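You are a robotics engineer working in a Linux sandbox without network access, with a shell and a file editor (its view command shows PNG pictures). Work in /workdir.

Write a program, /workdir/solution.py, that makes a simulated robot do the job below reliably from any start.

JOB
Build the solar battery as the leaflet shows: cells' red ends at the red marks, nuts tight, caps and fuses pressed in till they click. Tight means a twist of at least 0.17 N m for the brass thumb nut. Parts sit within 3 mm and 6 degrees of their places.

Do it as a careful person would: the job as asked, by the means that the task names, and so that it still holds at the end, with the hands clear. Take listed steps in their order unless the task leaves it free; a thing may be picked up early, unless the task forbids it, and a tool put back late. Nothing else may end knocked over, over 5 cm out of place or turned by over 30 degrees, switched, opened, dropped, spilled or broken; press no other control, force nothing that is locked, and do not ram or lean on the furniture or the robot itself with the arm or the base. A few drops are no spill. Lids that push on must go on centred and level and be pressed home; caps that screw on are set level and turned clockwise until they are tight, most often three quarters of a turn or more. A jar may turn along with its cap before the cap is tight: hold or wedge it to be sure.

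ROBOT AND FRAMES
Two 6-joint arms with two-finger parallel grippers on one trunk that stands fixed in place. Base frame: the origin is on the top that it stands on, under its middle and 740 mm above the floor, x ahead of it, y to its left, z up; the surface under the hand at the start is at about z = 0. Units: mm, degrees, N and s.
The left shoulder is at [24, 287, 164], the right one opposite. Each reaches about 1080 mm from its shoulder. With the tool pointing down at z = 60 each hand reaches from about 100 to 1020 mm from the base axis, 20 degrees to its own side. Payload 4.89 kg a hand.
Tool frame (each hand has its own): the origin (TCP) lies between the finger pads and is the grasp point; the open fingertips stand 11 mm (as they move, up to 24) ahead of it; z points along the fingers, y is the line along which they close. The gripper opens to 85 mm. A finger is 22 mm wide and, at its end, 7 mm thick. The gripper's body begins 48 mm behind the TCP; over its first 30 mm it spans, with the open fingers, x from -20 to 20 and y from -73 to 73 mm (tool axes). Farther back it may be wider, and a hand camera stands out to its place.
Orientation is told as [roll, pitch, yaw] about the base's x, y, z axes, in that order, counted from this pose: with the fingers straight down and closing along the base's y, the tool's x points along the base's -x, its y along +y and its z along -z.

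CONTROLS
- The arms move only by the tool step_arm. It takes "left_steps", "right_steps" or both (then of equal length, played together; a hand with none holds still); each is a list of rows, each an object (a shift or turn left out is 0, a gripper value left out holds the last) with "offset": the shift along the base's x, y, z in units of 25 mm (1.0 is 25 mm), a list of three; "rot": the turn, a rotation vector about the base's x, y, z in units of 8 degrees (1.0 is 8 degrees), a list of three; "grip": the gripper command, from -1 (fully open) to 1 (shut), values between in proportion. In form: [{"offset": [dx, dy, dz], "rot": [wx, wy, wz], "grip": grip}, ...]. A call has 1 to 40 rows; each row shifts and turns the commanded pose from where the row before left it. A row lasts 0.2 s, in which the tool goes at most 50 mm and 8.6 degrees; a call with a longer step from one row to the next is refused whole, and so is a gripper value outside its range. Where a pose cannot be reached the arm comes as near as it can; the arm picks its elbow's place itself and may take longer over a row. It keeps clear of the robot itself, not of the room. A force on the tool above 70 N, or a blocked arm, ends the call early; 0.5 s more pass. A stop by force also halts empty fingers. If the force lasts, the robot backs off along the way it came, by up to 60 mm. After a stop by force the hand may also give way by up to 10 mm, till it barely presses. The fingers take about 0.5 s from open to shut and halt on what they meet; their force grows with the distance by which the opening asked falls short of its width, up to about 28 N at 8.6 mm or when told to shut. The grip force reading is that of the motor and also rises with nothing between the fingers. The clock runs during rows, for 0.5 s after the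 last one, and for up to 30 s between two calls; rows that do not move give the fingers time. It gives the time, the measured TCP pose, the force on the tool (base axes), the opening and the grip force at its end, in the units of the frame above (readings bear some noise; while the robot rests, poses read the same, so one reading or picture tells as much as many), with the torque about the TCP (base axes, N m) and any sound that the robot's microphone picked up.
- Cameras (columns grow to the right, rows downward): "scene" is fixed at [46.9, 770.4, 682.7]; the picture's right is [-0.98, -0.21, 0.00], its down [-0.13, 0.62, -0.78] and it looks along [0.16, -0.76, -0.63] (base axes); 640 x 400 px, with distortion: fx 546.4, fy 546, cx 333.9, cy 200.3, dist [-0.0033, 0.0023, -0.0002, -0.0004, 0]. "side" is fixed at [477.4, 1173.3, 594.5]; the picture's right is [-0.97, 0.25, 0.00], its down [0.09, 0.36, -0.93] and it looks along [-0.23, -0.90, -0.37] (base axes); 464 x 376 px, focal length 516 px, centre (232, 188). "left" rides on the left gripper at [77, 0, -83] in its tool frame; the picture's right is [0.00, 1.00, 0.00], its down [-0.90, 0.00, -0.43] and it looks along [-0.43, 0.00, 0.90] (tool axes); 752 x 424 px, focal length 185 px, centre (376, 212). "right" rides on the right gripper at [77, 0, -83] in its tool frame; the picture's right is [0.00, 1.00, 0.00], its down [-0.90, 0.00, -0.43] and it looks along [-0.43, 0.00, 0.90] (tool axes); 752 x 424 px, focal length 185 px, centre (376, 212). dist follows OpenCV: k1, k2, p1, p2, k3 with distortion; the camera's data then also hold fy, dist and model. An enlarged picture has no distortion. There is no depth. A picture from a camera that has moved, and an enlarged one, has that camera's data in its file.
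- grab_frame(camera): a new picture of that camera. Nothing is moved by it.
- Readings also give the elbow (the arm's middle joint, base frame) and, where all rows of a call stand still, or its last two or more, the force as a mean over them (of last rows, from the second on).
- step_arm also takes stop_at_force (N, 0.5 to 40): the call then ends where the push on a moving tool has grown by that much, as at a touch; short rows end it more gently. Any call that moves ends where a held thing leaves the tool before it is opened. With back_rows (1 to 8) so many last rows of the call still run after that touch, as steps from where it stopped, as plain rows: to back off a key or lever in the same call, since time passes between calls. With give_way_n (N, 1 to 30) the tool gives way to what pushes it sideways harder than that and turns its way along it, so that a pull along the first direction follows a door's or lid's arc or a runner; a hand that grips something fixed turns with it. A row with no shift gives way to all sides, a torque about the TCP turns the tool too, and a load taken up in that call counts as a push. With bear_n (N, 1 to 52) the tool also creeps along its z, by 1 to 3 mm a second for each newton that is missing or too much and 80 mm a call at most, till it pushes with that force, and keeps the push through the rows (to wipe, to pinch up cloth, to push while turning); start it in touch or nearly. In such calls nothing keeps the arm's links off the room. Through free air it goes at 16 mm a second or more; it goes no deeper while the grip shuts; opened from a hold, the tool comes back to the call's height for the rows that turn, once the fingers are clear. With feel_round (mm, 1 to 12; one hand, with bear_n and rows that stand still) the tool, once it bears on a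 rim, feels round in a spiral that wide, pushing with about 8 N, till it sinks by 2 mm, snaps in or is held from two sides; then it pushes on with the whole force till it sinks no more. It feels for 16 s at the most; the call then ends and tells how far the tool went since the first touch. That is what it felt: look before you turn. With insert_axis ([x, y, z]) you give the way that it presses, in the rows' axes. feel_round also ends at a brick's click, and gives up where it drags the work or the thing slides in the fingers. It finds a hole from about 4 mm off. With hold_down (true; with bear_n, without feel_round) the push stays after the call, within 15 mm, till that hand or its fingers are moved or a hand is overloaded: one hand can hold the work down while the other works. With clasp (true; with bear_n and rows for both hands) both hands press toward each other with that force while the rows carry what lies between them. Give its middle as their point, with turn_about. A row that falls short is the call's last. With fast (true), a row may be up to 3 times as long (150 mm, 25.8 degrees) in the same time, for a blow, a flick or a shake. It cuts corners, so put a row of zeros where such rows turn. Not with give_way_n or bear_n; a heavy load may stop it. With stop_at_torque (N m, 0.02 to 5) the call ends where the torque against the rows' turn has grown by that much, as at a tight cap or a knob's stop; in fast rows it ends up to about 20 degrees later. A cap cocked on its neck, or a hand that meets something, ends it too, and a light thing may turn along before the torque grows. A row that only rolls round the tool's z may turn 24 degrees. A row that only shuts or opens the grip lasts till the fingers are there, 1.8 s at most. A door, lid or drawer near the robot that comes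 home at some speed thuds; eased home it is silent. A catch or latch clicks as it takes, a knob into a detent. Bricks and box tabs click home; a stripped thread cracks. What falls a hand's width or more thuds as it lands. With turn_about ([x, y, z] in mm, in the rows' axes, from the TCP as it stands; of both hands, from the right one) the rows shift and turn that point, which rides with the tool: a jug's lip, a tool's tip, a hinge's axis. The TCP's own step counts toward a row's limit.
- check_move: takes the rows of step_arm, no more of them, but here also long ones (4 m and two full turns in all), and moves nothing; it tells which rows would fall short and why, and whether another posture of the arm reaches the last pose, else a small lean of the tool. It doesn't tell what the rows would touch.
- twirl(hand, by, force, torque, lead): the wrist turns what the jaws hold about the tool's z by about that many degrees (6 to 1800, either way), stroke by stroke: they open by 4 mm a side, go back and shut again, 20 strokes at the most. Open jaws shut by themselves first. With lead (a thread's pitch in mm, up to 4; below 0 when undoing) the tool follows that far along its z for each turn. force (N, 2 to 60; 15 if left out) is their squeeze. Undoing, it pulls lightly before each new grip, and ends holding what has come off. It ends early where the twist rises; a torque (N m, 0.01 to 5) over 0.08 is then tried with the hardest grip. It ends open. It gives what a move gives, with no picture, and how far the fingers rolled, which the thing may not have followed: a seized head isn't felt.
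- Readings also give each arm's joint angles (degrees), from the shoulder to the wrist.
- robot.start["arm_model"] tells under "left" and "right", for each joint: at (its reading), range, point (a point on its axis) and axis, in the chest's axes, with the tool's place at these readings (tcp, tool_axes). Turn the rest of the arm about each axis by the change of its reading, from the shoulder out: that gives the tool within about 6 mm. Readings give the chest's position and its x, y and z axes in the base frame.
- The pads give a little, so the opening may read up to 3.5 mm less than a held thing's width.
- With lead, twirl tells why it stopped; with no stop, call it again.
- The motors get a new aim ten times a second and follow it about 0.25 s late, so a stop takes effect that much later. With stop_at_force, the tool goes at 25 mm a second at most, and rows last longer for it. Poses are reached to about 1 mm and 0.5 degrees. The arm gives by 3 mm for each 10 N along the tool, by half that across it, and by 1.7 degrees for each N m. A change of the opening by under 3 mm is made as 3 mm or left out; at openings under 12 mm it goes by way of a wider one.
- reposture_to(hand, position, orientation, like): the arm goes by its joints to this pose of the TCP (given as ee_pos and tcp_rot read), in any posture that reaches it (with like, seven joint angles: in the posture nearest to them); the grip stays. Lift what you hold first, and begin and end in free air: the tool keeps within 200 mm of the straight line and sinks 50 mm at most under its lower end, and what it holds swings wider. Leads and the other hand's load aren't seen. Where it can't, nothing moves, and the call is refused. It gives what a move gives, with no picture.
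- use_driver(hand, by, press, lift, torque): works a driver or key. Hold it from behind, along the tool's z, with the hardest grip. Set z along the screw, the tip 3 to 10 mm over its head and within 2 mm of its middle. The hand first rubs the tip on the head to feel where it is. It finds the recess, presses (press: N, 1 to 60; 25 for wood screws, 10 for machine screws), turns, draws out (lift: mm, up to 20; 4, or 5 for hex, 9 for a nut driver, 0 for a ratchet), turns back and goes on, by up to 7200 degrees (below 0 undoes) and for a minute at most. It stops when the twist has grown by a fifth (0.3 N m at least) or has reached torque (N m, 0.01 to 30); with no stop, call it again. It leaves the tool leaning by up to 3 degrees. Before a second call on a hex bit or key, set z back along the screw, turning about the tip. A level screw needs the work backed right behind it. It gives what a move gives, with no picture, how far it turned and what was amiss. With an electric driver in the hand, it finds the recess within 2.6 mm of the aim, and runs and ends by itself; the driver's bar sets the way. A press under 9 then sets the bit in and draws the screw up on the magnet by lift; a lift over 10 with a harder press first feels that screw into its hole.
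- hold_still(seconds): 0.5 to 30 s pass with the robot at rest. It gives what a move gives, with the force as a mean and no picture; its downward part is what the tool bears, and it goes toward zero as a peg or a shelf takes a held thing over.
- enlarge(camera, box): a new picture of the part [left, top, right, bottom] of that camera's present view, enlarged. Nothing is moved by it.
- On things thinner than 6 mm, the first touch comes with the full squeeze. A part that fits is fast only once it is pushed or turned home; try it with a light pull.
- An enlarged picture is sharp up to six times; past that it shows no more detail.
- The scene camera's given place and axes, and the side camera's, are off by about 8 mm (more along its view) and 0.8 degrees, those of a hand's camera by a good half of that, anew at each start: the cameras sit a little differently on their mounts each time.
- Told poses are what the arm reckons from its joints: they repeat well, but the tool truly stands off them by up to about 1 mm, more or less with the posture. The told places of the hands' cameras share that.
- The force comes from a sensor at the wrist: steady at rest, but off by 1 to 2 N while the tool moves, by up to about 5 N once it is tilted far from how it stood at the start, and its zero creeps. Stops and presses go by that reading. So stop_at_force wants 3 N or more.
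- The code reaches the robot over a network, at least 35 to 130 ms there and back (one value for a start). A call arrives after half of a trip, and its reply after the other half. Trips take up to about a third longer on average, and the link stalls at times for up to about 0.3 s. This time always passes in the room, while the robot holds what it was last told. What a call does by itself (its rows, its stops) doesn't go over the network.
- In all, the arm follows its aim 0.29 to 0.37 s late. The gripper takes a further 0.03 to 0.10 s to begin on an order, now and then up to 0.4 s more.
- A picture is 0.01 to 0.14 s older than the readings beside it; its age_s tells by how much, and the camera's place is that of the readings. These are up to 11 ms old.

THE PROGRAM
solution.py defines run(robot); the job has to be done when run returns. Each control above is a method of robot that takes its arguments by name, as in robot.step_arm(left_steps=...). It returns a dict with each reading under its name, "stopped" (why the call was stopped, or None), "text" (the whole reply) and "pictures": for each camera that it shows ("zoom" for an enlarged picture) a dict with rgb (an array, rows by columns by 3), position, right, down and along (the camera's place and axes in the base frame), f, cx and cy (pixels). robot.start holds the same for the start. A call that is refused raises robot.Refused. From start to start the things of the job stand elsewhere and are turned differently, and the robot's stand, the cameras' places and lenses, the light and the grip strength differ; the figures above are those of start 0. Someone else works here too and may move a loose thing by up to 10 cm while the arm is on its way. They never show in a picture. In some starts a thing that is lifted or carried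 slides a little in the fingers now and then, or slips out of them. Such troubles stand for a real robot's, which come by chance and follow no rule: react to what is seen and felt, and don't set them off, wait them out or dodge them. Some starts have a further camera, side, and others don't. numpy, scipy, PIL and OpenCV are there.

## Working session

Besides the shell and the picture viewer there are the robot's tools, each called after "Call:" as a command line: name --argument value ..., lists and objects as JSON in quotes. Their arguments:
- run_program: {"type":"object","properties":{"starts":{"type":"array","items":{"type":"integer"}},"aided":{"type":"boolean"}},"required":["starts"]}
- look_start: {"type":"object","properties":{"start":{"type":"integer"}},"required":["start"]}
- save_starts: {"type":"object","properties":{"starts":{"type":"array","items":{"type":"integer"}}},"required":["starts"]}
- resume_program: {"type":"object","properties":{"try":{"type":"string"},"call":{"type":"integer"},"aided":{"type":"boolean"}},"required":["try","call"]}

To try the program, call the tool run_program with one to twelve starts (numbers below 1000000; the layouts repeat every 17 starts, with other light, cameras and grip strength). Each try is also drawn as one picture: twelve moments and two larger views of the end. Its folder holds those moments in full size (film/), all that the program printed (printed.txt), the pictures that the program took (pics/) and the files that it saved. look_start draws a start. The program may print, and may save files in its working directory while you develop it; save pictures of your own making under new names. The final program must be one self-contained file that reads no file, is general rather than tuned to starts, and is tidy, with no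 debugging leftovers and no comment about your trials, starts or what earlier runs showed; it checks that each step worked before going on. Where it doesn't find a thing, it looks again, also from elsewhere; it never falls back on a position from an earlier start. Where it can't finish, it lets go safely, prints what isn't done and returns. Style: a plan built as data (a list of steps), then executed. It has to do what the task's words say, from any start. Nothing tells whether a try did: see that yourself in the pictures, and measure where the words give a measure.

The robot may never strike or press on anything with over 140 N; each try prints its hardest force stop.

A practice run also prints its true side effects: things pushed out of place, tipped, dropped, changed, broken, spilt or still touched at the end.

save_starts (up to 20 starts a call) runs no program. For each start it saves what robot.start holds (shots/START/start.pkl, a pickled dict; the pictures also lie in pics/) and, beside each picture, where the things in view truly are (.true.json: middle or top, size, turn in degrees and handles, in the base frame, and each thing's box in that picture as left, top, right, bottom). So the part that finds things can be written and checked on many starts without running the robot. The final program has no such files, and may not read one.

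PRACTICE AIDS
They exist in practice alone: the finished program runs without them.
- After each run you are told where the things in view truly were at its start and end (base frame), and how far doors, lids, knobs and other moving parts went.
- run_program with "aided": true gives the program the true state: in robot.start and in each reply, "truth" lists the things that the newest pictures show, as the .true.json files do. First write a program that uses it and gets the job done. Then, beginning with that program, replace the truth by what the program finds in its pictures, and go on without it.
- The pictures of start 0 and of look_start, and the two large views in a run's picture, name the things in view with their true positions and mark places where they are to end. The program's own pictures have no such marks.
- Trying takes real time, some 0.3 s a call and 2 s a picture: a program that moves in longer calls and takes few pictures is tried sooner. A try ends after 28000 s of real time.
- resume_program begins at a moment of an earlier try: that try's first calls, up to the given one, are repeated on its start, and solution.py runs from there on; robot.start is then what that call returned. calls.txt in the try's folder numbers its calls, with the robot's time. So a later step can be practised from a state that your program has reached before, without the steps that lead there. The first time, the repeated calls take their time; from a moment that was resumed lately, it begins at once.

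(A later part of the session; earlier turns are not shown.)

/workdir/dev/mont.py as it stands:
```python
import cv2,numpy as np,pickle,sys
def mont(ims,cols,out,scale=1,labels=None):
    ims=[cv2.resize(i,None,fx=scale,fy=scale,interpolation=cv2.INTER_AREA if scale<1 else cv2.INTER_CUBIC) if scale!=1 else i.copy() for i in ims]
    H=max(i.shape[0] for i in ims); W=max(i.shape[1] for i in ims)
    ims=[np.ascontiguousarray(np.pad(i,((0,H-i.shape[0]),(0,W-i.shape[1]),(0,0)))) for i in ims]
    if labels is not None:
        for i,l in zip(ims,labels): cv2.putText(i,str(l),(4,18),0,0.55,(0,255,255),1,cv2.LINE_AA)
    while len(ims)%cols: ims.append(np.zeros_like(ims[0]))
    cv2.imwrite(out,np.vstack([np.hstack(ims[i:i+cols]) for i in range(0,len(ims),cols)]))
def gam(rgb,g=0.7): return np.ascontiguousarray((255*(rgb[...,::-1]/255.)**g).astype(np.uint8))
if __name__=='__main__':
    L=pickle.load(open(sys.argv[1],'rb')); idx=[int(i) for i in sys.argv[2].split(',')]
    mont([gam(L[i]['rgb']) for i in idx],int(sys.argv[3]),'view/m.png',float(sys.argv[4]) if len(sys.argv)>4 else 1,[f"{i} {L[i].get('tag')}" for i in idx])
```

```bash
cd /workdir; cat dev/src/30_vision.py
```

```text
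# ---------------------------------------------------------------- seeing

# For each colour, one or two ranges of hue, saturation and brightness (its logarithm, against the table's).
EVERY = (-999, 999)
COLOURS = {
    "any": [(EVERY, EVERY, EVERY)],
    "clear": [(EVERY, (-1, 0.45), EVERY)],
    "steel": [(EVERY, (-1, 0.35), EVERY)],
    "grey": [(EVERY, (-1, 0.3), EVERY)],
    "white": [(EVERY, (-1, 0.26), (0.42, 9))],
    "black": [((-80, 25), (0.045, 0.3), (-9, 0.02)), (EVERY, (-1, 0.4), (-9, -0.45))],
    "red": [((-18, 13), (0.5, 9), EVERY)],
    "orange": [((17, 39), (0.72, 9), EVERY)],
    "copper": [((17, 39), (0.68, 9), EVERY), ((22, 60), (0.12, 1), (0.88, 9))],
    "brass": [((39, 64), (0.68, 1.6), EVERY), ((44, 70), (0.25, 1), (0.85, 9))],
    "yellow": [((44, 66), (1.45, 9), EVERY)],
    "green": [((95, 165), (0.28, 9), EVERY)],
    "blue": [((-170, -115), (0.35, 9), EVERY), ((-170, -50), (0.13, 1), (-9, 0.1))],
    "wood": [((20, 42), (0.3, 0.66), (0, 0.95))],
    "table": [(EVERY, (-1, 0.09), (-0.5, 0.35))],
}
COLOUR_NUMBER = {name: number for number, name in enumerate(COLOURS)}
COLOUR_RANGES = np.array([(ranges * 2)[:2] for ranges in COLOURS.values()], np.float32)
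TELLING = COLOUR_NUMBER["white"]
NOTHING = -1
SURE = 0.45


def camera_frame(picture):
    return pose(picture["position"], np.array([picture["right"], picture["down"], picture["along"]]).T)


def cast(solids, origins, rays):
    """For rays in the solids' frame: how far each goes to the first solid, and that solid's number."""
    rays = np.where(abs(rays) < 1e-6, 1e-6, rays).astype(np.float32)
    (dx, dy, dz), (ox, oy, oz) = np.moveaxis(rays, -1, 0), np.moveaxis(origins.astype(np.float32), -1, 0)
    per_x, per_y, per_z, per_flat = 1 / dx, 1 / dy, 1 / dz, 1 / (dx * dx + dy * dy)
    distance, number = np.full(dx.shape, np.inf, np.float32), np.full(dx.shape, NOTHING)
    for index, solid in enumerate(solids):
        (cx, cy, cz), (hx, hy, hz) = solid.centre.tolist(), solid.half.tolist()
        x, y, z = cx - ox, cy - oy, cz - oz
        if solid.round:
            middle = (x * dx + y * dy) * per_flat
            inside = (hx * hx - (x * dy - y * dx) ** 2 * per_flat) * per_flat
            chord = np.copysign(np.sqrt(abs(inside)), inside)
            near, far = middle - chord, middle + chord
        else:
            at_x, at_y, span_x, span_y = x * per_x, y * per_y, hx * abs(per_x), hy * abs(per_y)
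            near, far = np.maximum(at_x - span_x, at_y - span_y), np.minimum(at_x + span_x, at_y + span_y)
        at_z, span_z = z * per_z, hz * abs(per_z)
        near, far = np.maximum(near, at_z - span_z), np.minimum(far, at_z + span_z)
        hit = (near < far) & (near > 0) & (near < distance)
        distance[hit], number[hit] = near[hit], index
    return distance, number


def first_hits(things, eye, rays):
    """For rays from the eye: the distance, the thing's number, the solid's number and the colour of what they meet."""
    distance = np.full(len(rays), np.inf)
    owner, solid, colour = np.full((3, len(rays)), NOTHING)
    for index, thing in enumerate(things):
        offset = thing.centre - eye
        near = np.flatnonzero(offset @ offset - (rays @ offset) ** 2 < thing.part.radius ** 2)
        if len(near):
            reach, number = cast(thing.part.solids, apply(inverse(thing.pose), eye), rays[near] @ thing.pose[:3, :3])
            hit = reach < distance[near]
            near, number = near[hit], number[hit]
            distance[near], owner[near], solid[near] = reach[hit], index, number
            colour[near] = np.array([COLOUR_NUMBER[each.colour] for each in thing.part.solids])[number]
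    return distance, owner, solid, colour


def solid_edges(solid, eye, spacing):
    """Points and directions along a solid's edges and, for a cylinder, along its outline as seen from the eye."""
    def stations(half):
        count = int(np.clip(2 * half / spacing, 2, 14))
        return (np.arange(count) + 0.5) * 2 / count - 1

    levels = (np.sign(solid.centre[2]),) if solid.half[2] < PAINT else (1, -1)
    if solid.round:
        spin = np.linspace(0, 2 * np.pi, int(np.clip(2 * np.pi * solid.half[0] / spacing, 8, 24)), endpoint=False)
        edges = [(np.c_[np.cos(spin), np.sin(spin), 0 * spin + z], np.c_[-np.sin(spin), np.cos(spin), 0 * spin])
                 for z in levels]
        away = (eye - solid.centre)[:2]
        bearing, graze = np.arctan2(away[1], away[0]), np.arccos(min(1, solid.half[0] / norm(away)))
        lines = [(2, (np.cos(bearing + side), np.sin(bearing + side), 0)) for side in (-graze, graze)]
    else:
        edges = []
        lines = [(axis, side * (Y, X)[axis] + z * Z) for axis in (0, 1) for side in (-1, 1) for z in levels]
        lines += [(2, (x, y, 0)) for x in (-1, 1) for y in (-1, 1)]
    for axis, middle in lines:
        if solid.half[axis] > 1.5:
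            along, direction = stations(solid.half[axis]), np.eye(3)[axis]
            edges.append((middle + np.outer(along, direction), np.tile(direction, (len(along), 1))))
    return solid.centre + solid.half * np.vstack([each[0] for each in edges]), np.vstack([each[1] for each in edges])


class View:
    """A picture of a hand's camera, with the pose that the hand had."""

    def __init__(self, arm, picture):
        self.arm, self.tool, self.rgb = arm, arm.pose, picture["rgb"]
        self.focal, self.middle = picture["f"], np.array([picture["cx"], picture["cy"]]) - 0.5
        self.size = np.array(self.rgb.shape[1::-1])
        self.hand = Thing(gripper(round(arm.width)), self.tool)
        self.maps = {}

    @property
    def frame(self):
        return self.tool @ self.arm.mount

    @property
    def eye(self):
        return self.frame[:3, 3]

    def project(self, points):
        local = apply(inverse(self.frame), points)
        return self.middle + self.focal * local[..., :2] / np.maximum(local[..., 2:], 1e-3)

    def rays(self, pixels):
        flat = (pixels - self.middle) / self.focal
        return unit(np.concatenate([flat, np.ones_like(flat[..., :1])], -1)) @ self.frame[:3, :3].T

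    def on_level(self, pixels, height):
        rays = self.rays(pixels)
        return self.eye + rays * (height - self.eye[2]) / np.minimum(rays[..., 2:], -0.05)

    def scale(self, points):
        """Pixels to the millimetre at the points."""
        return self.focal / np.maximum(apply(inverse(self.frame), points)[..., 2], 1)

    def contains(self, pixels, margin=0):
        return ((pixels >= margin) & (pixels <= self.size - 1 - margin)).all(-1)

    def sample(self, pixels):
        """The colours at a two-dimensional array of pixels."""
        return cv2.remap(self.rgb, pixels.astype(np.float32), None, cv2.INTER_LINEAR,
                         borderMode=cv2.BORDER_REPLICATE).astype(np.float32)

    def tones(self, rgb):
        """Hue, saturation and brightness of colours, with the camera's cast and gain taken out."""
        red, green, blue = np.moveaxis(np.log((rgb + 6) / (self.arm.table_colour + 6)), -1, 0)
        a, b = red - (green + blue) / 2, 0.866 * (green - blue)
        return np.stack([np.degrees(np.arctan2(b, a)), np.hypot(a, b), np.maximum(np.maximum(red, green), blue)], -1)

    def colour_map(self, colour):
        """The likeness to a colour, from 0 to 255, at half the picture's size."""
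        if colour not in self.maps:
            tones = self.tones(cv2.pyrDown(self.rgb).astype(np.float32))
            self.maps[colour] = np.uint8(255 * likeness(tones, COLOUR_NUMBER[colour]))
        return self.maps[colour]

    def likeness_at(self, points, colour):
        """The likeness to a colour at a two-dimensional array of points; 0 beyond the picture."""
        return cv2.remap(self.colour_map(colour), np.float32(self.project(points) / 2), None, cv2.INTER_LINEAR) / 255

    def blobs(self, colour):
        """The middle pixel and the area in square millimetres of each patch of a colour."""
        mask = cv2.morphologyEx(np.uint8(self.colour_map(colour) > 127), cv2.MORPH_OPEN, np.ones((2, 2)))
        _, _, stats, middles = cv2.connectedComponentsWithStats(mask, connectivity=4)
        pixels = 2 * middles[1:] - 1
        return zip(pixels, 4 * stats[1:, cv2.CC_STAT_AREA] / self.scale(self.on_level(pixels, 20)) ** 2)


def likeness(tones, colour):
    """From 0 to 1: how well the tones suit the colour (a number, or an array of numbers)."""
    best = 0
    for ranges in np.moveaxis(COLOUR_RANGES[colour], -3, 0):
        match = 1
        for index, softness in enumerate((8, 0.08, 0.16)):
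            outside = np.maximum(ranges[..., index, 0] - tones[..., index], tones[..., index] - ranges[..., index, 1])
            match = match * np.clip(0.5 - outside / softness, 0, 1)
        best = np.maximum(best, match)
    return best


class Outline:
    """The edges that a view should show of a group of things, kept in the frame of the group's first thing."""

    def __init__(self, view, group, others):
        self.view = view
        eye, scene = view.eye, group + others + [view.hand]
        points, directions, owners = [], [], []
        for index, thing in enumerate(group):
            local_eye, spacing = apply(inverse(thing.pose), eye), np.clip(max(each.part.radius for each in group) / 12, 2.2, 8)
            for number, solid in enumerate(thing.part.solids):
                on, along = solid_edges(solid, local_eye, spacing)
                points.append(apply(thing.pose, on))
                directions.append(along @ thing.pose[:3, :3].T)
                owners.append(np.tile([index, number], (len(on), 1)))
        points, directions, owners = np.vstack(points), np.vstack(directions), np.vstack(owners)
        keep = view.contains(view.project(points), 3) & (norm(np.cross(directions, unit(points - eye))) > 0.25)
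        points, directions, owners = points[keep], directions[keep], owners[keep]
        across = unit(np.cross(directions, points - eye))
        sides = np.array([unit(points + side * across - eye) for side in (-0.5, 0.5)])
        depth, owner, solid, colour = (each.reshape(2, -1) for each in first_hits(scene, eye, sides.reshape(-1, 3)))
        depth = depth - norm(points - eye)
        own = (owner == owners[:, 0]) & (solid == owners[:, 1]) & (abs(depth) < 3)
        step = (depth > 3).any(0) | (colour[0] != colour[1])
        crease = own.all(0) & (abs(depth.sum(0)) > 0.4)
        keep = own.any(0) & (depth > -3).all(0) & (step | crease) & (owner < len(scene) - 1).all(0)
        back = inverse(group[0].pose)
        self.points, self.directions = apply(back, points[keep]), directions[keep] @ back[:3, :3].T
        self.colours, self.owners = colour[:, keep], owners[keep]
        self.weights = np.where(step[keep] & (self.colours[0] != self.colours[1]), 1, 0.4)

    def measure(self, frame, reach):
        """Looks up to reach mm to either side of each edge for the picture's edge."""
        view = self.view
        points, directions = apply(frame, self.points), self.directions @ frame[:3, :3].T
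        pixels = view.project(points)
        along = unit(view.project(points + 0.5 * directions) - pixels)
        across = along[:, ::-1] * [1, -1]
        across *= np.sign(np.sum(across * (view.project(points + np.cross(directions, unit(points - view.eye))) - pixels), 1))[:, None]
        span = max(reach * np.median(view.scale(points)), 2.0)
        pitch = max(0.5, span / 12)
        lag = max(1, round(1.5 / pitch))
        count = int(span / pitch) + 1
        offsets = np.arange(-count - 2 * lag, count + 2 * lag + 1) * pitch
        line = pixels[:, None] + offsets[:, None] * across[:, None]
        rgb = sum(view.sample(line + side * along[:, None]) for side in (-2.4, -1.2, 0, 1.2, 2.4)) / 5
        level = np.log(rgb + 25)
        contrast = norm(level[:, 3 * lag:-lag] - level[:, lag:-3 * lag])
        tones = view.tones(rgb)
        fits = []
        for side, part in enumerate((tones[:, :-4 * lag], tones[:, 4 * lag:])):
            mine, other = self.colours[side], self.colours[1 - side]
            foreign = (mine == NOTHING) & (other >= TELLING)
            fit = likeness(part, np.where(foreign, other, np.maximum(mine, 0))[:, None])
            fits.append(np.where(foreign[:, None], 1 - 0.7 * fit, fit))
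        offsets = offsets[2 * lag:-2 * lag]
        merit = np.sqrt(contrast) * (0.25 + fits[0] * fits[1]) * np.exp(-0.5 * (offsets / span) ** 2)
        peak = (contrast[:, 1:-1] >= contrast[:, :-2]) & (contrast[:, 1:-1] > contrast[:, 2:])
        best, row = (merit[:, 1:-1] * peak).argmax(1) + 1, np.arange(len(points))
        before, top, after = (contrast[row, best + each] for each in (-1, 0, 1))
        offset = offsets[best] + pitch * np.clip(0.5 * (before - after) / np.minimum(before + after - 2 * top, -1e-6), -1, 1)
        self.found = pixels + offset[:, None] * across
        self.strength = np.clip((top - 0.04) / 0.08, 0, 1) * peak[row, best - 1] * view.contains(self.found, 2)
        self.agreement = (fits[0] * fits[1])[row, best]

    def misses(self, frame):
        """How far each edge lies from the plane through the eye and its picture; also the points and planes."""
        points, directions = apply(frame, self.points), self.directions @ frame[:3, :3].T
        planes = unit(np.cross(directions, self.view.rays(self.found)))
        return np.sum(planes * (points - self.view.eye), 1), points, planes

    def equations(self, frame, tolerance):
        """Weighted rows of the least squares for a step of the group and a step of the camera on the tool."""
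        misses, points, planes = self.misses(frame)
        weights = self.weights * self.strength * (0.3 + 0.7 * self.agreement) / (1 + (misses / tolerance) ** 2)
        noise = np.hypot(0.2, 0.4 / np.median(self.view.scale(points)))
        weights = np.sqrt(weights * min(1, 60 / len(points))) / noise
        back, degree = self.view.tool[:3, :3], np.radians(1)
        rows = np.c_[planes, degree * np.cross(points - frame[:3, 3], planes), -planes @ back,
                     degree * np.cross(planes, points - self.view.eye) @ back]
        return rows * weights[:, None], -misses * weights

    def support(self, frame):
        """The weight of the edges that the picture bears out, and that of all edges."""
        misses, points, _ = self.misses(frame)
        near = np.exp(-0.5 * (misses / np.hypot(0.6, 0.8 / self.view.scale(points))) ** 2)
        return np.array([np.sum(self.weights * self.strength * near * (0.3 + 0.7 * self.agreement)), self.weights.sum()])


def outlines_of(group, views, others):
    outlines = [Outline(view, group, others) for view in views]
    return [outline for outline in outlines if len(outline.points) >= 12]


def fit(group, views, others, play, reaches=(3, 1.5, 1), axes=np.eye(3)):
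    """Moves a rigid group of things onto the views' edges; tells whether the views bear it out there.

    play: by how much the group may be off, as three shifts and three turns along the axes given.
    """
    lead = group[0]
    start, riders = lead.pose, [inverse(lead.pose) @ thing.pose for thing in group]
    stiffness = np.kron(np.eye(2), axes.T) / np.array(play)[:, None]
    for number, reach in enumerate(reaches):
        if number == 0 or reaches[number - 1] > 2:
            outlines = outlines_of(group, views, others)
        if not outlines:
            lead.support = 0.0
            return False
        for outline in outlines:
            outline.measure(lead.pose, reach)
        for tolerance in (reach / 2, reach / 3, reach / 3):
            rows, wants = zip(*(outline.equations(lead.pose, tolerance) for outline in outlines))
            rows = np.vstack([each[:, :6] for each in rows] + [stiffness])
            wants = np.concatenate(wants + (stiffness @ step_between(lead.pose, start),))
            lead.pose = moved(lead.pose, np.linalg.solve(rows.T @ rows, rows.T @ wants))
        for thing, rider in zip(group[1:], riders[1:]):
            thing.pose = lead.pose @ rider
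    borne, lead.weight = sum(outline.support(lead.pose) for outline in outlines)
    lead.support = borne / lead.weight
    return lead.support > SURE


def table_colour(pictures):
    """The most common colour in the pictures."""
    pixels = np.log(np.vstack([cv2.resize(rgb, (94, 53), interpolation=cv2.INTER_AREA).reshape(-1, 3) for rgb in pictures]) + 6.0)
    tones = np.c_[pixels[:, 0] - pixels[:, 1], pixels[:, 2] - pixels[:, 1], pixels[:, 1] / 8]
    seeds = tones[::len(tones) // 150]
    alike = norm(seeds[:, None] - tones[::5]) < 0.035
    return np.float32(np.exp(np.median(pixels[::5][alike[alike.sum(1).argmax()]], 0)) - 6)


@functools.lru_cache(None)
def skin(part):
    """For each telling colour of a part: points on its bare surface, and their normals scaled by their areas."""
    patches = {}
    for solid in part.solids:
        if COLOUR_NUMBER[solid.colour] < TELLING:
            continue
        pitch = max(2.5, np.sort(solid.half)[1] / 3)
        stations = [(np.arange(count) + 0.5) * 2 / count - 1 for count in np.clip(2 * solid.half // pitch, 1, 16)]
        for axis, side in itertools.product(range(3), (-1, 1)):
            grid = np.array(list(itertools.product(*[[side] if each == axis else stations[each] for each in range(3)])))
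            normals = np.tile(side * np.eye(3)[axis] * 4 * solid.half.prod() / solid.half[axis] / len(grid), (len(grid), 1))
            if solid.round and axis == 2:
                grid, normals = grid[norm(grid[:, :2]) < 1], normals[norm(grid[:, :2]) < 1]
            elif solid.round:
                grid[:, :2] = unit(grid[:, :2])
                normals = grid * [1, 1, 0] * norm(normals)[:, None] * np.pi / 4
            points = solid.centre + solid.half * grid
            bare = cast(part.solids, points + unit(normals), -unit(normals))[0] > 1 - PAINT / 2
            for other in part.solids:
                bare &= (other is solid) | (abs(points + unit(normals) - other.centre) > other.half).any(1)
            patches.setdefault(solid.colour, []).append(np.c_[points, normals][bare])
    return {colour: np.hsplit(np.vstack(each), 2) for colour, each in patches.items()}


def colour_merit(part, poses, views):
    """For each pose: the area that shows the part's colours less the area that doesn't, and the worst colour's share."""
    turned = np.swapaxes(poses[:, :3, :3], 1, 2)
    areas, matches = np.zeros((2, len(skin(part)), len(poses)))
    for index, (colour, (points, normals)) in enumerate(skin(part).items()):
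        points, normals = points @ turned + poses[:, None, :3, 3], normals @ turned
        for view in views:
            seen = np.maximum(np.sum(normals * unit(view.eye - points), -1), 0) * view.contains(view.project(points))
            areas[index] += seen.sum(1)
            matches[index] += np.sum(seen * view.likeness_at(points, colour), 1)
    shares = np.where(areas >= 0.12 * areas.sum(0), matches / (areas + 1), 1)
    return np.sum(matches - 0.5 * areas, 0), shares.min(0)


def climb(part, start, views, steps, rounds=6):
    """Improves a pose's colour merit by trying the steps (shift and turn) in all blends, ever shorter."""
    blends = np.array(list(itertools.product((0, -1, 1), repeat=len(steps)))) @ np.array(steps, float)
    for _ in range(rounds):
        poses = np.tile(start, (len(blends), 1, 1))
        turns = Rotation.from_rotvec(blends[:, 3:], degrees=True).as_matrix()
        poses[:, :3, :3] = turns @ start[:3, :3]
        poses[:, :3, 3] = apply(start, part.centre) + blends[:, :3] - poses[:, :3, :3] @ part.centre
        merit, share = colour_merit(part, poses, views)
        start, blends = poses[merit.argmax()], blends * 0.62
    return start, merit.max(), share[merit.argmax()]


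def resting(part, up):
    """The part's pose when it rests at the origin with that axis up."""
    tipped = turn(np.cross(up, Z), 90) if up[2] == 0 else turn(X, 90 - 90 * up[2])
    return shift(*-apply(tipped, part.centre)[:2], -apply(tipped, part.corners)[:, 2].min()) @ tipped


def strides(length, degrees):
    """Steps along the table and about the vertical."""
    return [(length, 0, 0, 0, 0, 0), (0, length, 0, 0, 0, 0), (0, 0, 0, 0, 0, degrees)]


def guesses(part, view, pixel, spot, levels):
    """Poses, best first, in which the part would show the spot of colour at that pixel."""
    found = []
    for (rank, up), level in itertools.product(enumerate(part.rests), levels):
        rest = shift(z=level) @ resting(part, up)
        on_axis = up[2] != 0 and not spot[:2].any()
        spins = np.arange(0, 360 / part.symmetry if on_axis else 360, 15)
        poses = np.array([turn(Z, spin) @ rest for spin in spins])
        spots = poses[:, :3, :3] @ spot + poses[:, :3, 3]
        poses[:, :3, 3] += view.on_level(pixel, spots[0, 2]) - spots
        merit, share = colour_merit(part, poses, [view])
        peaks = np.flatnonzero((merit >= np.roll(merit, 1)) & (merit >= np.roll(merit, -1)) & (share > 0.3))
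        for peak in peaks[np.argsort(-merit[peaks])][:2]:
            best, worth, share_there = climb(part, poses[peak], [view], strides(2 + part.radius / 15, 7), 5)
            if share_there > 0.45 and worth > 0:
                found.append((worth * (1.15 if rank == 0 else 1), best))
    found.sort(key=lambda each: -each[0])
    return [best for worth, best in found[:4] if worth > 0.6 * found[0][0]]


def best_views(thing, views, count=3):
    """The views that show the thing largest, taken from different places."""
    worth = [view.contains(view.project(thing.corners)).mean() ** 2 * view.scale(thing.centre) for view in views]
    chosen = []
    for index in np.argsort(worth)[::-1]:
        if worth[index] > 0.15 * max(worth) and all(norm(views[index].eye - view.eye) > 30 for view in chosen):
            chosen.append(views[index])
    return chosen[:count]


def search(part, views, known, wanted=lambda point: True, levels=(3,), count=3):
    """Things of that kind in the views, other than the known ones; the surest first."""
    patches = [(order, -area, view, pixel, spot) for order, (colour, spot) in enumerate(part.spots) for view in views
               for pixel, area in view.blobs(colour)
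               if 50 < area < 4 * part.radius ** 2 and wanted(view.on_level(pixel, 10))]
    found = []
    for _, _, view, pixel, spot in sorted(patches, key=lambda patch: patch[:2]):
        others = known + found
        if first_hits(others + [view.hand], view.eye, view.rays(pixel[None]))[1][0] != NOTHING:
            continue
        tried = []
        for guess in guesses(part, view, pixel, np.array(spot), levels):
            thing = Thing(part, guess)
            chosen = best_views(thing, views, count)
            if part.radius > 100:
                thing.pose = climb(part, guess, chosen, strides(part.radius / 6, 2))[0]
            fit([thing], [view], others, (6, 6, 0.5, 0.5, 0.5, 6), (2.5 + part.radius / 40, 1.5))
            if thing.support > 0.7 * SURE:
                fit([thing], chosen, others, (6, 6, 4, 4, 4, 6), (4, 2, 1.5, 1))
                tried += [thing] * (thing.support > SURE)
        if tried:
            found.append(max(tried, key=lambda each: (each.support - SURE / 2) * each.weight ** 0.5 * (1.1 - each.tilt / 900)))
    return sorted(found, key=lambda each: -each.support)


def calibrate(arm, views, base):
    """Corrects the camera's place on the tool so that views from several sides agree on where the base stands."""
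    told, level = arm.mount, pose(base.pose[:3, 3] * [1, 1, 0], base.pose[:3, :3])
    stiffness = np.diag(1 / np.array([30, 30, 0.5, 0.1, 0.1, 10, 4, 4, 4, 0.5, 0.5, 0.5]))
    singly = [Thing(BASE, climb(BASE, base.pose, [view], strides(6, 2))[0]) for view in views]
    for thing, view in zip(singly, views):
        fit([thing], [view], [], (8, 8, 4, 1, 1, 3), (6, 3, 1.5))
    frames = [thing.pose for thing in singly]
    for tolerances in ((20, 10, 3, 1), (0.7, 0.4), (0.3, 0.3)):
        outlines = [Outline(view, [Thing(BASE, frame)], []) for view, frame in zip(views, frames)]
        for outline, frame in zip(outlines, frames):
            outline.measure(frame, 1.2)
        for tolerance in tolerances:
            rows, wants = zip(*(outline.equations(base.pose, tolerance) for outline in outlines))
            upright = turn(Z, np.degrees(np.arctan2(base.pose[1, 0], base.pose[0, 0])))[:3, :3]
            prior = np.r_[step_between(base.pose, pose(level[:3, 3], upright)), step_between(arm.mount, told)]
            rows, wants = np.vstack(rows + (stiffness,)), np.concatenate(wants + (stiffness @ prior,))
            step = np.linalg.solve(rows.T @ rows, rows.T @ wants)
            base.pose, arm.mount = moved(base.pose, step[:6]), moved(arm.mount, step[6:])
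        frames = [base.pose] * len(views)
    borne, total = sum(outline.support(base.pose) for outline in outlines)
    return borne > SURE * total
```

```bash
cd /workdir; cat dev/src/40_room.py; cat dev/dv.py dev/t3.py
```

```text
# ---------------------------------------------------------------- room to move

class Relief:
    """The height of things over a patch of the table, also when they are thickened by some margins."""

    def __init__(self, things, low, high, pitch, margins, floor=0.0):
        self.low, self.pitch = np.array(low[:2], float), pitch
        self.shape = np.ceil((np.array(high[:2]) - self.low) / pitch).astype(int)
        heights = np.full(self.shape, floor, np.float32)
        for thing in things:
            back = inverse(thing.pose)
            for solid in thing.part.solids:
                cells = self.cells(apply(thing.pose, solid.corners))
                (x0, y0), (x1, y1) = cells.min(0), cells.max(0) + 1
                if solid.half[2] > PAINT and x1 - x0 > 1 and y1 - y0 > 1:
                    places = np.moveaxis(np.mgrid[x0:x1, y0:y1, :1][..., 0], 0, -1) * pitch + [*self.low, 500]
                    drop = cast([solid], apply(back, places), np.broadcast_to(-back[:3, 2], places.shape))[0]
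                    heights[x0:x1, y0:y1] = np.maximum(heights[x0:x1, y0:y1], 500 - drop)
        sizes = [2 * round(margin / pitch) + 1 for margin in margins]
        self.levels = [cv2.dilate(heights, cv2.getStructuringElement(cv2.MORPH_ELLIPSE, (size, size))) for size in sizes]

    def cells(self, points):
        return np.clip(np.rint((points[..., :2] - self.low) / self.pitch).astype(int), 0, self.shape - 1)

    def headroom(self, points):
        """For each margin, how far the points lie above the things."""
        cells = self.cells(points)
        flat = cells[..., 0] * self.shape[1] + cells[..., 1]
        return np.array([points[..., 2] - level.ravel()[flat] for level in self.levels])


class Table:
    """What a survey shows besides the parts: where the table is bare, the trays and the leaflet."""
    PITCH = 4

    def __init__(self, views):
        self.grid = np.moveaxis(np.mgrid[0:700:self.PITCH, -1100:1300:self.PITCH, 6:7][..., 0], 0, -1).astype(float)
        self.elbow_room = self.PITCH * cv2.distanceTransform(self.seen(views, "table", 3, 1), cv2.DIST_L2, 3)
        self.fixtures, self.back = [], 560
        for patch in self.patches(self.seen(views, "wood", 3, 5), 8000):
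            (x, y), (length, width), angle = cv2.minAreaRect(patch.astype(np.float32))
            rims = [box("any", (5, width + 2, 10.5), side * (length - 3) / 2) for side in (-1, 1)]
            rims += [box("any", (length + 2, 5, 10.5), 0, side * (width - 3) / 2) for side in (-1, 1)]
            self.fixtures.append(Thing(Part("tray", [box("any", (length, width, 6))] + rims), shift(x, y) @ turn(Z, angle)))
        for patch in self.patches(self.seen(views, "white", 7, 7) * (self.grid[..., 0] > 450), 6000)[:1]:
            self.back = np.percentile(patch[:, 0], 0.5)
            foot = patch[patch[:, 0] < self.back + 50, 1]
            sheet = Part("leaflet", [box("any", (300, np.ptp(foot) + 20, 8), 150, 0, -4)])
            self.fixtures.append(Thing(sheet, shift(self.back, (foot.min() + foot.max()) / 2) @ turn(Y, -50)))

    def seen(self, views, colour, closing, opening):
        mask = np.uint8(np.max([view.likeness_at(self.grid, colour) > 0.5 for view in views], 0))
        mask = cv2.morphologyEx(mask, cv2.MORPH_CLOSE, np.ones((closing, closing)))
        return cv2.morphologyEx(mask, cv2.MORPH_OPEN, np.ones((opening, opening)))

    def patches(self, mask, least_area):
        _, labels, stats, _ = cv2.connectedComponentsWithStats(np.uint8(mask))
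        areas = stats[1:, cv2.CC_STAT_AREA] * self.PITCH ** 2
        return [self.grid[labels == index + 1][:, :2] for index in np.argsort(-areas) if areas[index] > least_area]

    def free_spots(self, radius, things):
        """Places, some way apart, where a part of that radius has the bare table to itself; the roomiest first."""
        spots, room = self.grid[::5, ::5].reshape(-1, 3) * [1, 1, 0], self.elbow_room[::5, ::5].ravel()
        for thing in things:
            local = apply(inverse(thing.pose), spots + thing.centre * Z) - thing.part.centre
            apart = norm(np.maximum(abs(local) - np.ptp(thing.part.corners, axis=0) / 2, 0))
            room = np.minimum(room, apart - 0.4 * thing.corners[:, 2].max())
        room = np.where((spots[:, 0] > 100) & (spots[:, 0] < self.back - 20), np.minimum(room - radius, 50), 0)
        return spots[room > 15], room[room > 15]


class Room:
    """Where the arms may go: clear of themselves, each other, the walls and the fixed cameras."""

    def __init__(self, robot, arms):
        self.arms = arms
        self.cameras = np.array([picture["position"] for name, picture in robot.start["pictures"].items()
                                 if name in ("scene", "side")])
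        self.sides = (arms[1].pose[1, 3] - 480, max(arms[0].pose[1, 3] + 250, 900))

    def other(self, arm):
        return self.arms[arm is self.arms[0]]

    def strain(self, arm, tools):
        """A cost for each tool pose: small where the arm is at ease, infinite where it can't or mustn't be."""
        angles, _, in_reach = arm.posture(tools)
        balls = arm.balls(tools)
        limb, radii = balls[:, LIMB], BALL_RADII[LIMB]
        other = self.other(arm)
        room = np.min([gaps(balls, balls, HAND, TRUNK) - 22,
                       gaps(balls, other.balls(other.aim[None]), LIMB, COLUMN) - 22,
                       (limb[..., 1] - radii).min(1) - self.sides[0], self.sides[1] - (limb[..., 1] + radii).max(1),
                       730 - (limb[..., 0] + radii).max(1),
                       (norm(limb[..., :2] - [-40, 0]) - radii).min(1) - 35,
                       (norm(limb[:, :, None] - self.cameras).min(2) - radii).min(1) - 70], 0)
        cost = np.clip(1 - room / 30, 0, 1) + np.clip(abs(angles[:, 3]) - 140, 0, 30) / 60
        return np.where(in_reach & (room > 0), cost, np.inf)

    def way(self, arm, start, end):
        """Poses that lead from start to end, if need be by a bow away from the arm's own column."""
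        direct = arm.path(start, end)
        middle = direct[len(direct) // 2 - 1]
        outward = unit((middle[:3, 3] - arm.root) * [1, 1, 0])
        for bow in (0, 60, 130, -60):
            via = shift(*bow * outward) @ middle
            tools = arm.path(start, via, 6) + arm.path(via, end, 6)
            if np.isfinite(self.strain(arm, np.array(tools[1:-1]))).all():
                return tools
        return direct

    def make_way(self, arm, tools, always=False):
        """Has the other arm swing aside if it stands near these poses of the arm."""
        other, balls = self.other(arm), arm.balls(np.array(tools))
        if not always and gaps(balls, other.balls(other.aim[None])).min() > 45:
            return
        stands = np.array([shift(*other.root[:2]) @ turn(Z, other.side * swing) @ shift(reach, -other.side * other.wrist_offset, 270)
                           @ turn(Z, -other.side * swing / 2) @ TOOL_DOWN
                           for swing in (65, 80, 50, 35, 100, 20, 0, -20, -40) for reach in (400, 330, 520)])
        clear = np.array([min(gaps(balls, each).min(), 70) for each in other.balls(stands)])
        merit = clear - 15 * self.strain(other, stands) - 0.3 * np.arange(len(stands))
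        risen = shift(z=max(0, 220 - other.aim[2, 3])) @ other.aim
        if not np.isfinite(self.strain(other, risen[None])[0]):
            risen = other.aim
        for index in np.argsort(-merit)[:6]:
            way = [risen] + self.way(other, risen, stands[index])
            if np.isfinite(merit[index]) and gaps(other.balls(np.array(way[2:])), arm.balls(arm.aim[None])).min() > 20:
                return other.move(way)


# ---------------------------------------------------------------- choosing grips

def pad_points(opening):
    return np.array([(x, side * (opening / 2 + 3), fingertip(opening) - back)
                     for x in (-11, 0, 11) for side in (-1, 1) for back in (-1, 8, 16)])


@functools.lru_cache(None)
def grips_of(part):
    """Ways to hold a part: the tool's poses in the part's frame, the widths, and costs for the poorer holds."""
    grips = []
    for number, pinch in enumerate(part.pinches):
        faces, closing = pinch.faces, np.eye(3)[pinch.axis]
        width = 2 * faces.half[pinch.axis]
        face = np.array(list(itertools.product(np.linspace(-0.95, 0.95, 20), repeat=2)))
        face = np.insert(face, pinch.axis, 0, 1) * faces.half
        area = 4 * faces.half.prod() / faces.half[pinch.axis]
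        for slant in range(0, 360, 15):
            along = apply(turn(closing, slant), -X if pinch.axis == 2 else -Z)
            across, extent = np.cross(closing, along), abs(along) @ faces.half
            for depth, offset in itertools.product((5, 6.5, 8, 11, 14, 17), (0, -5, 5, -10, 10) if slant % 90 else (0,)):
                tip = (depth - extent) * along + offset * across
                held = face[((face - tip) @ along < 0) & (abs((face - tip) @ across) < 11)]
                hold = len(held) / len(face) * area
                if depth > 2 * extent - 1.9 or hold < 45:
                    continue
                tool = pose(faces.centre + tip - fingertip(width) * along, np.c_[across, closing, along])
                pads = apply(tool, pad_points(width))
                if ((apply(inverse(tool), part.corners)[:, 2] < fingertip(width) - 48).any()
                        or any((abs(pads - solid.centre) < solid.half).all(1).any() for solid in part.solids)):
                    continue
                cost = 3 * max(0, 1 - hold / min(0.7 * area, 300)) + abs(held.mean(0) @ across) / 8 + 0.3 * number
                turns = ([turn(Z, spin) @ tool for spin in range(0, 360, 15)] if faces.round else [tool, tool @ turn(Z, 180)])
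                grips += [(each, width, cost) for each in turns]
    return tuple(np.array(each) for each in zip(*grips))


@functools.lru_cache(None)
def hand_points(opening):
    solids = gripper(opening).solids
    return np.vstack([solid_edges(solid, 999 * X, 5)[0] for solid in solids] + [gripper(opening).corners])


def leans(tools):
    return angle_between(tools[..., :3, 2], -Z)


@dataclass
class Carry:
    """How a thing is taken and where it goes. grip: the tool's pose in the thing's frame."""
    cost: float
    arm: Arm
    grip: np.ndarray
    width: float
    opening: float
    target: np.ndarray = None
    staged: bool = False


class Surroundings:
    """The things that a hand has to keep clear of, and what it costs to be among them."""
    STEEPEST = 52
    RELEASE = 5

    def __init__(self, room, things, shunned=()):
        self.room, self.things, self.shunned = room, things, shunned
        self.coarse = Relief(things, (-100, -1200), (900, 1400), 6, (45,))
        self.top = 22 + max(thing.corners[:, 2].max() for thing in things if thing.part.name != "leaflet")

    def close_up(self, point, floor=0.0):
        return Relief(self.things, point - 260, point + 260, 1, (1.4, 3, 7), floor)

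    def lifted(self, tools, load=None):
        """The tool poses raised, if need be, until the hand and its load (points in the tool's frame) clear everything."""
        points = np.vstack([gripper(30).corners] + ([] if load is None else [load]))
        lowest = (points @ tools[..., 2, :3, None])[..., 0].min(-1) + tools[..., 2, 3]
        tools = tools.copy()
        tools[..., 2, 3] += np.maximum(self.top - lowest, 0)
        return tools

    def arm_cost(self, arm, tools, load=None):
        cost = np.maximum(self.room.strain(arm, tools), self.room.strain(arm, self.lifted(tools, load)))
        wrist_room = self.coarse.headroom(arm.balls(tools)[:, WRIST])[0] - BALL_RADII[WRIST]
        cost = np.where((wrist_room.min(1) > 0) & (leans(tools) < self.STEEPEST), cost + leans(tools) / 25, np.inf)
        for tool in self.shunned:
            alike = (norm(tools[:, :3, 3] - tool[:3, 3]) < 25) & (angle_between(tools[:, :3, 0], tool[:3, 0]) < 25)
            cost = cost + 1.5 * alike
        return cost

    @staticmethod
    def hand_cost(relief, tools, openings):
        points = np.vstack([hand_points(round(opening)) for opening in openings])
        touches = np.hstack([relief.headroom(points @ np.swapaxes(some[:, :3, :3], 1, 2) + some[:, None, :3, 3]).min(-1) < 1
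                             for some in np.array_split(tools, 1 + len(tools) // 100)])
        return np.where(touches[0], np.inf, 0.9 * touches[1] + 0.4 * touches[2])

    def takes(self, thing, arms, suits):
        """Ways to take the thing, the cheapest first, with grips that suit."""
        grips, widths, costs = grips_of(thing.part)
        tools = thing.pose @ grips
        usable = np.flatnonzero((leans(tools) < self.STEEPEST) & (abs(tools[:, 2, 1]) < 0.35) & suits(grips))
        relief = self.close_up(thing.centre, max(0.0, min(thing.corners[:, 2].min(), 6)))
        found = []
        for width in set(widths[usable]):
            some = usable[widths[usable] == width]
            by_arm = [self.arm_cost(arm, tools[some]) + costs[some] + 0.1 * abs(tools[some, 2, 1]) * 57 for arm in arms]
            worth_it = np.argsort(np.min(by_arm, 0))[:min(600, np.isfinite(np.min(by_arm, 0)).sum())]
            if not len(worth_it):
                continue
            openings = [min(width + extra, 85) for extra in (16, 8)]
            by_opening = np.array([self.hand_cost(relief, tools[some[worth_it]], (width, opening)) + extra_cost
                                   for opening, extra_cost in zip(openings, (0, 0.5))])
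            for arm, arm_costs in zip(arms, by_arm):
                found += [Carry(cost, arm, grips[index], width, openings[choice]) for cost, index, choice
                          in zip(arm_costs[worth_it] + by_opening.min(0), some[worth_it], by_opening.argmin(0))
                          if np.isfinite(cost)]
        return sorted(found, key=lambda carry: carry.cost)

    def with_target(self, part, carry, targets, relief, extra=0.0):
        """The carry with the cheapest of the targets."""
        tools = targets @ carry.grip
        costs = self.arm_cost(carry.arm, tools, apply(inverse(carry.grip), part.corners)) + extra
        costs = costs + abs(carry.arm.posture(tools)[0][:, 3]) / 900
        near = np.argsort(costs)[:24]
        costs = costs[near] + self.hand_cost(relief, tools[near], (carry.width + self.RELEASE,))
        return dataclasses.replace(carry, cost=carry.cost + costs.min(), target=targets[near[costs.argmin()]])

    def to_seat(self, thing, step, seat, arms):
        """The cheapest way to carry the thing straight to its seat, or None."""
        targets, relief = seat_poses(step, seat), self.close_up(seat[:3, 3])
        takes = self.takes(thing, arms, lambda grips: (leans(grips) <= step.lean + 1) & (abs(grips[:, 2, 1]) < 0.1))
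        best = None
        for arm in arms:
            for carry in [each for each in takes if each.arm is arm][:40]:
                if best is None or carry.cost < best.cost - 0.15:
                    carry = self.with_target(thing.part, carry, targets, relief)
                    best = carry if carry.cost < (best.cost if best else np.inf) else best
        return best

    def to_table(self, thing, takes, up, spots):
        """Ways to set the thing down on one of the spots with that axis up, the cheapest first."""
        rest = resting(thing.part, up)
        places, room = spots
        extra = (50 - room) / 25 + norm(places - thing.centre) / 400
        chosen = []
        for index in np.argsort(extra):
            if len(chosen) < 10 and all(norm(places[index] - places[other]) > 90 for other in chosen):
                chosen.append(index)
        carries = []
        for index in chosen:
            targets = np.array([shift(*places[index]) @ turn(Z, spin) @ rest for spin in range(0, 360, 30)])
            relief = Relief(self.things, places[index] - 200, places[index] + 200, 3, (3, 6, 12))
            for arm in self.room.arms:
                fitting = [carry for carry in takes if carry.arm is arm and leans(rest @ carry.grip) < self.STEEPEST
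                           and apply(rest @ carry.grip, pad_points(carry.width))[:, 2].min() > 0.3]
                carries += [self.with_target(thing.part, carry, targets, relief, extra[index]) for carry in fitting[:2]]
        return sorted((dataclasses.replace(carry, staged=True) for carry in carries if np.isfinite(carry.cost)),
                      key=lambda carry: carry.cost)


def seat_poses(step, seat):
    """The seat as the part may take it, however it is turned."""
    lifted = shift(z=step.let_go - 3 if step.lean else 0) @ seat
    return np.array([lifted @ turn(Z, spin) for spin in np.arange(0, 360, 360 / step.part.symmetry)])

"""offline helpers: load logs as Views, overlays"""
import pickle,sys,glob,time,numpy as np,cv2
sys.path.insert(0,'/workdir/dev')
from mont import mont,gam
for f in sorted(glob.glob('/workdir/dev/src/*.py')): exec(compile(open(f).read(),f,'exec'))
class FakeArm: pass
def load(path):
    L=pickle.load(open(path,'rb')); arms={}; V=[]
    for z in L:
        h=z['hand']; r=z['read']; T=pose(r[h+'_ee_pos'],Rotation.from_euler('xyz',r[h+'_tcp_rot'],degrees=True).as_matrix())@TOOL_DOWN
        if h not in arms: a=arms[h]=FakeArm(); a.name=h; a.mount=inverse(T)@camera_frame(z); a.table_colour=np.float32([90,95,90])
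        a=arms[h]; a.pose=T; a.width=r[h+'_gripper_width']; v=View(a,z); v.tag=z.get('tag'); v.truth=z.get('truth') or []; V.append(v)
    for h,a in arms.items(): a.table_colour=table_colour([v.rgb for v in V if v.arm is a])
    return V,arms
def draw(v,things,k=1,crop=None,others=None,group=False):
    im=gam(v.rgb); pts=[]
    for t in ([things] if group else [[t] for t in things]):
        o=Outline(v,t,[x for x in (others or things) if x not in t])
        if len(o.points): pts+=[(u,w) for u,w in zip(v.project(apply(t[0].pose,o.points)),o.weights)]
    off=np.zeros(2)
    if crop is not None:
        c,r=crop; c=np.clip(v.project(c).astype(int),r,v.size-r); off=c-r; im=im[c[1]-r:c[1]+r,c[0]-r:c[0]+r]
    im=np.ascontiguousarray(cv2.resize(im,None,fx=k,fy=k,interpolation=cv2.INTER_CUBIC))
    for u,w in pts:
        u=(u-off+.5)*k-.5
        if abs(u).max()<3000: cv2.circle(im,(int(u[0]*16),int(u[1]*16)),14,(0,255,0) if w==1 else (255,255,0),-1,cv2.LINE_AA,4)
    return im
NAMES={'battery base':BASE,'blue battery cell':CELL,'red busbar':RED_BUSBAR,'orange busbar':ORANGE_BUSBAR,'black busbar':BLACK_BUSBAR,'white clamp bar':BAR,'clear terminal guard':GUARD,'brass thumb nut':NUT,'red post cap':RED_CAP,'black post cap':BLACK_CAP,'green fuse':GREEN_FUSE,'yellow fuse':YELLOW_FUSE}
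def truth_things(items):
    d={(t['name'],tuple(np.round(np.array(t['centre'])/8))):t for t in items if t['name'] in NAMES}
    return [Thing(NAMES[t['name']],shift(*t['centre'])@turn(Z,t['yaw'])@shift(*-NAMES[t['name']].centre)) for t in d.values()]
from dv import *
import sys
for s in sys.argv[1:]:
    V,arms=load(f'/workdir/runs/009_start{s}/log.pkl'); T=truth_things(sum([v.truth for v in V],[])); t0=time.time()
    # camera error from truth base (dev only)
    for h,a in arms.items():
        VV=[v for v in V if v.arm is a]; r=search(BASE,VV,[],count=1); print(h,[(t.centre.round(),round(q,2)) for t in r for q in [t.support]],round(time.time()-t0,1),end=' ')
        if r:
            tb=[t for t in T if t.part is BASE][0]; d=tb.centre-r[0].centre; a.mount=shift(*(TOOL_DOWN[:3,:3].T@d))@a.mount
    known=[tb]; print()
    for part in (GUARD,BAR,CELL,RED_BUSBAR,BLACK_BUSBAR,ORANGE_BUSBAR,YELLOW_FUSE,GREEN_FUSE,NUT,RED_CAP,BLACK_CAP):
        t0=time.time(); r=search(part,V,known,lambda p:p[0]<525); known+=r
        def err(t):
            c=[norm(x.centre-t.centre) for x in T if x.part is part]; return f'e{min(c):.0f}' if c else ''
        print(f' {part.name} {time.time()-t0:.1f}s',' '.join(f'({t.centre[0]:.0f},{t.centre[1]:.0f},{t.centre[2]:.0f} t{angle_between(t.pose[:3,2],Z):.0f} q{q:.2f} {err(t)})' for t in r for q in [t.support]))
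```

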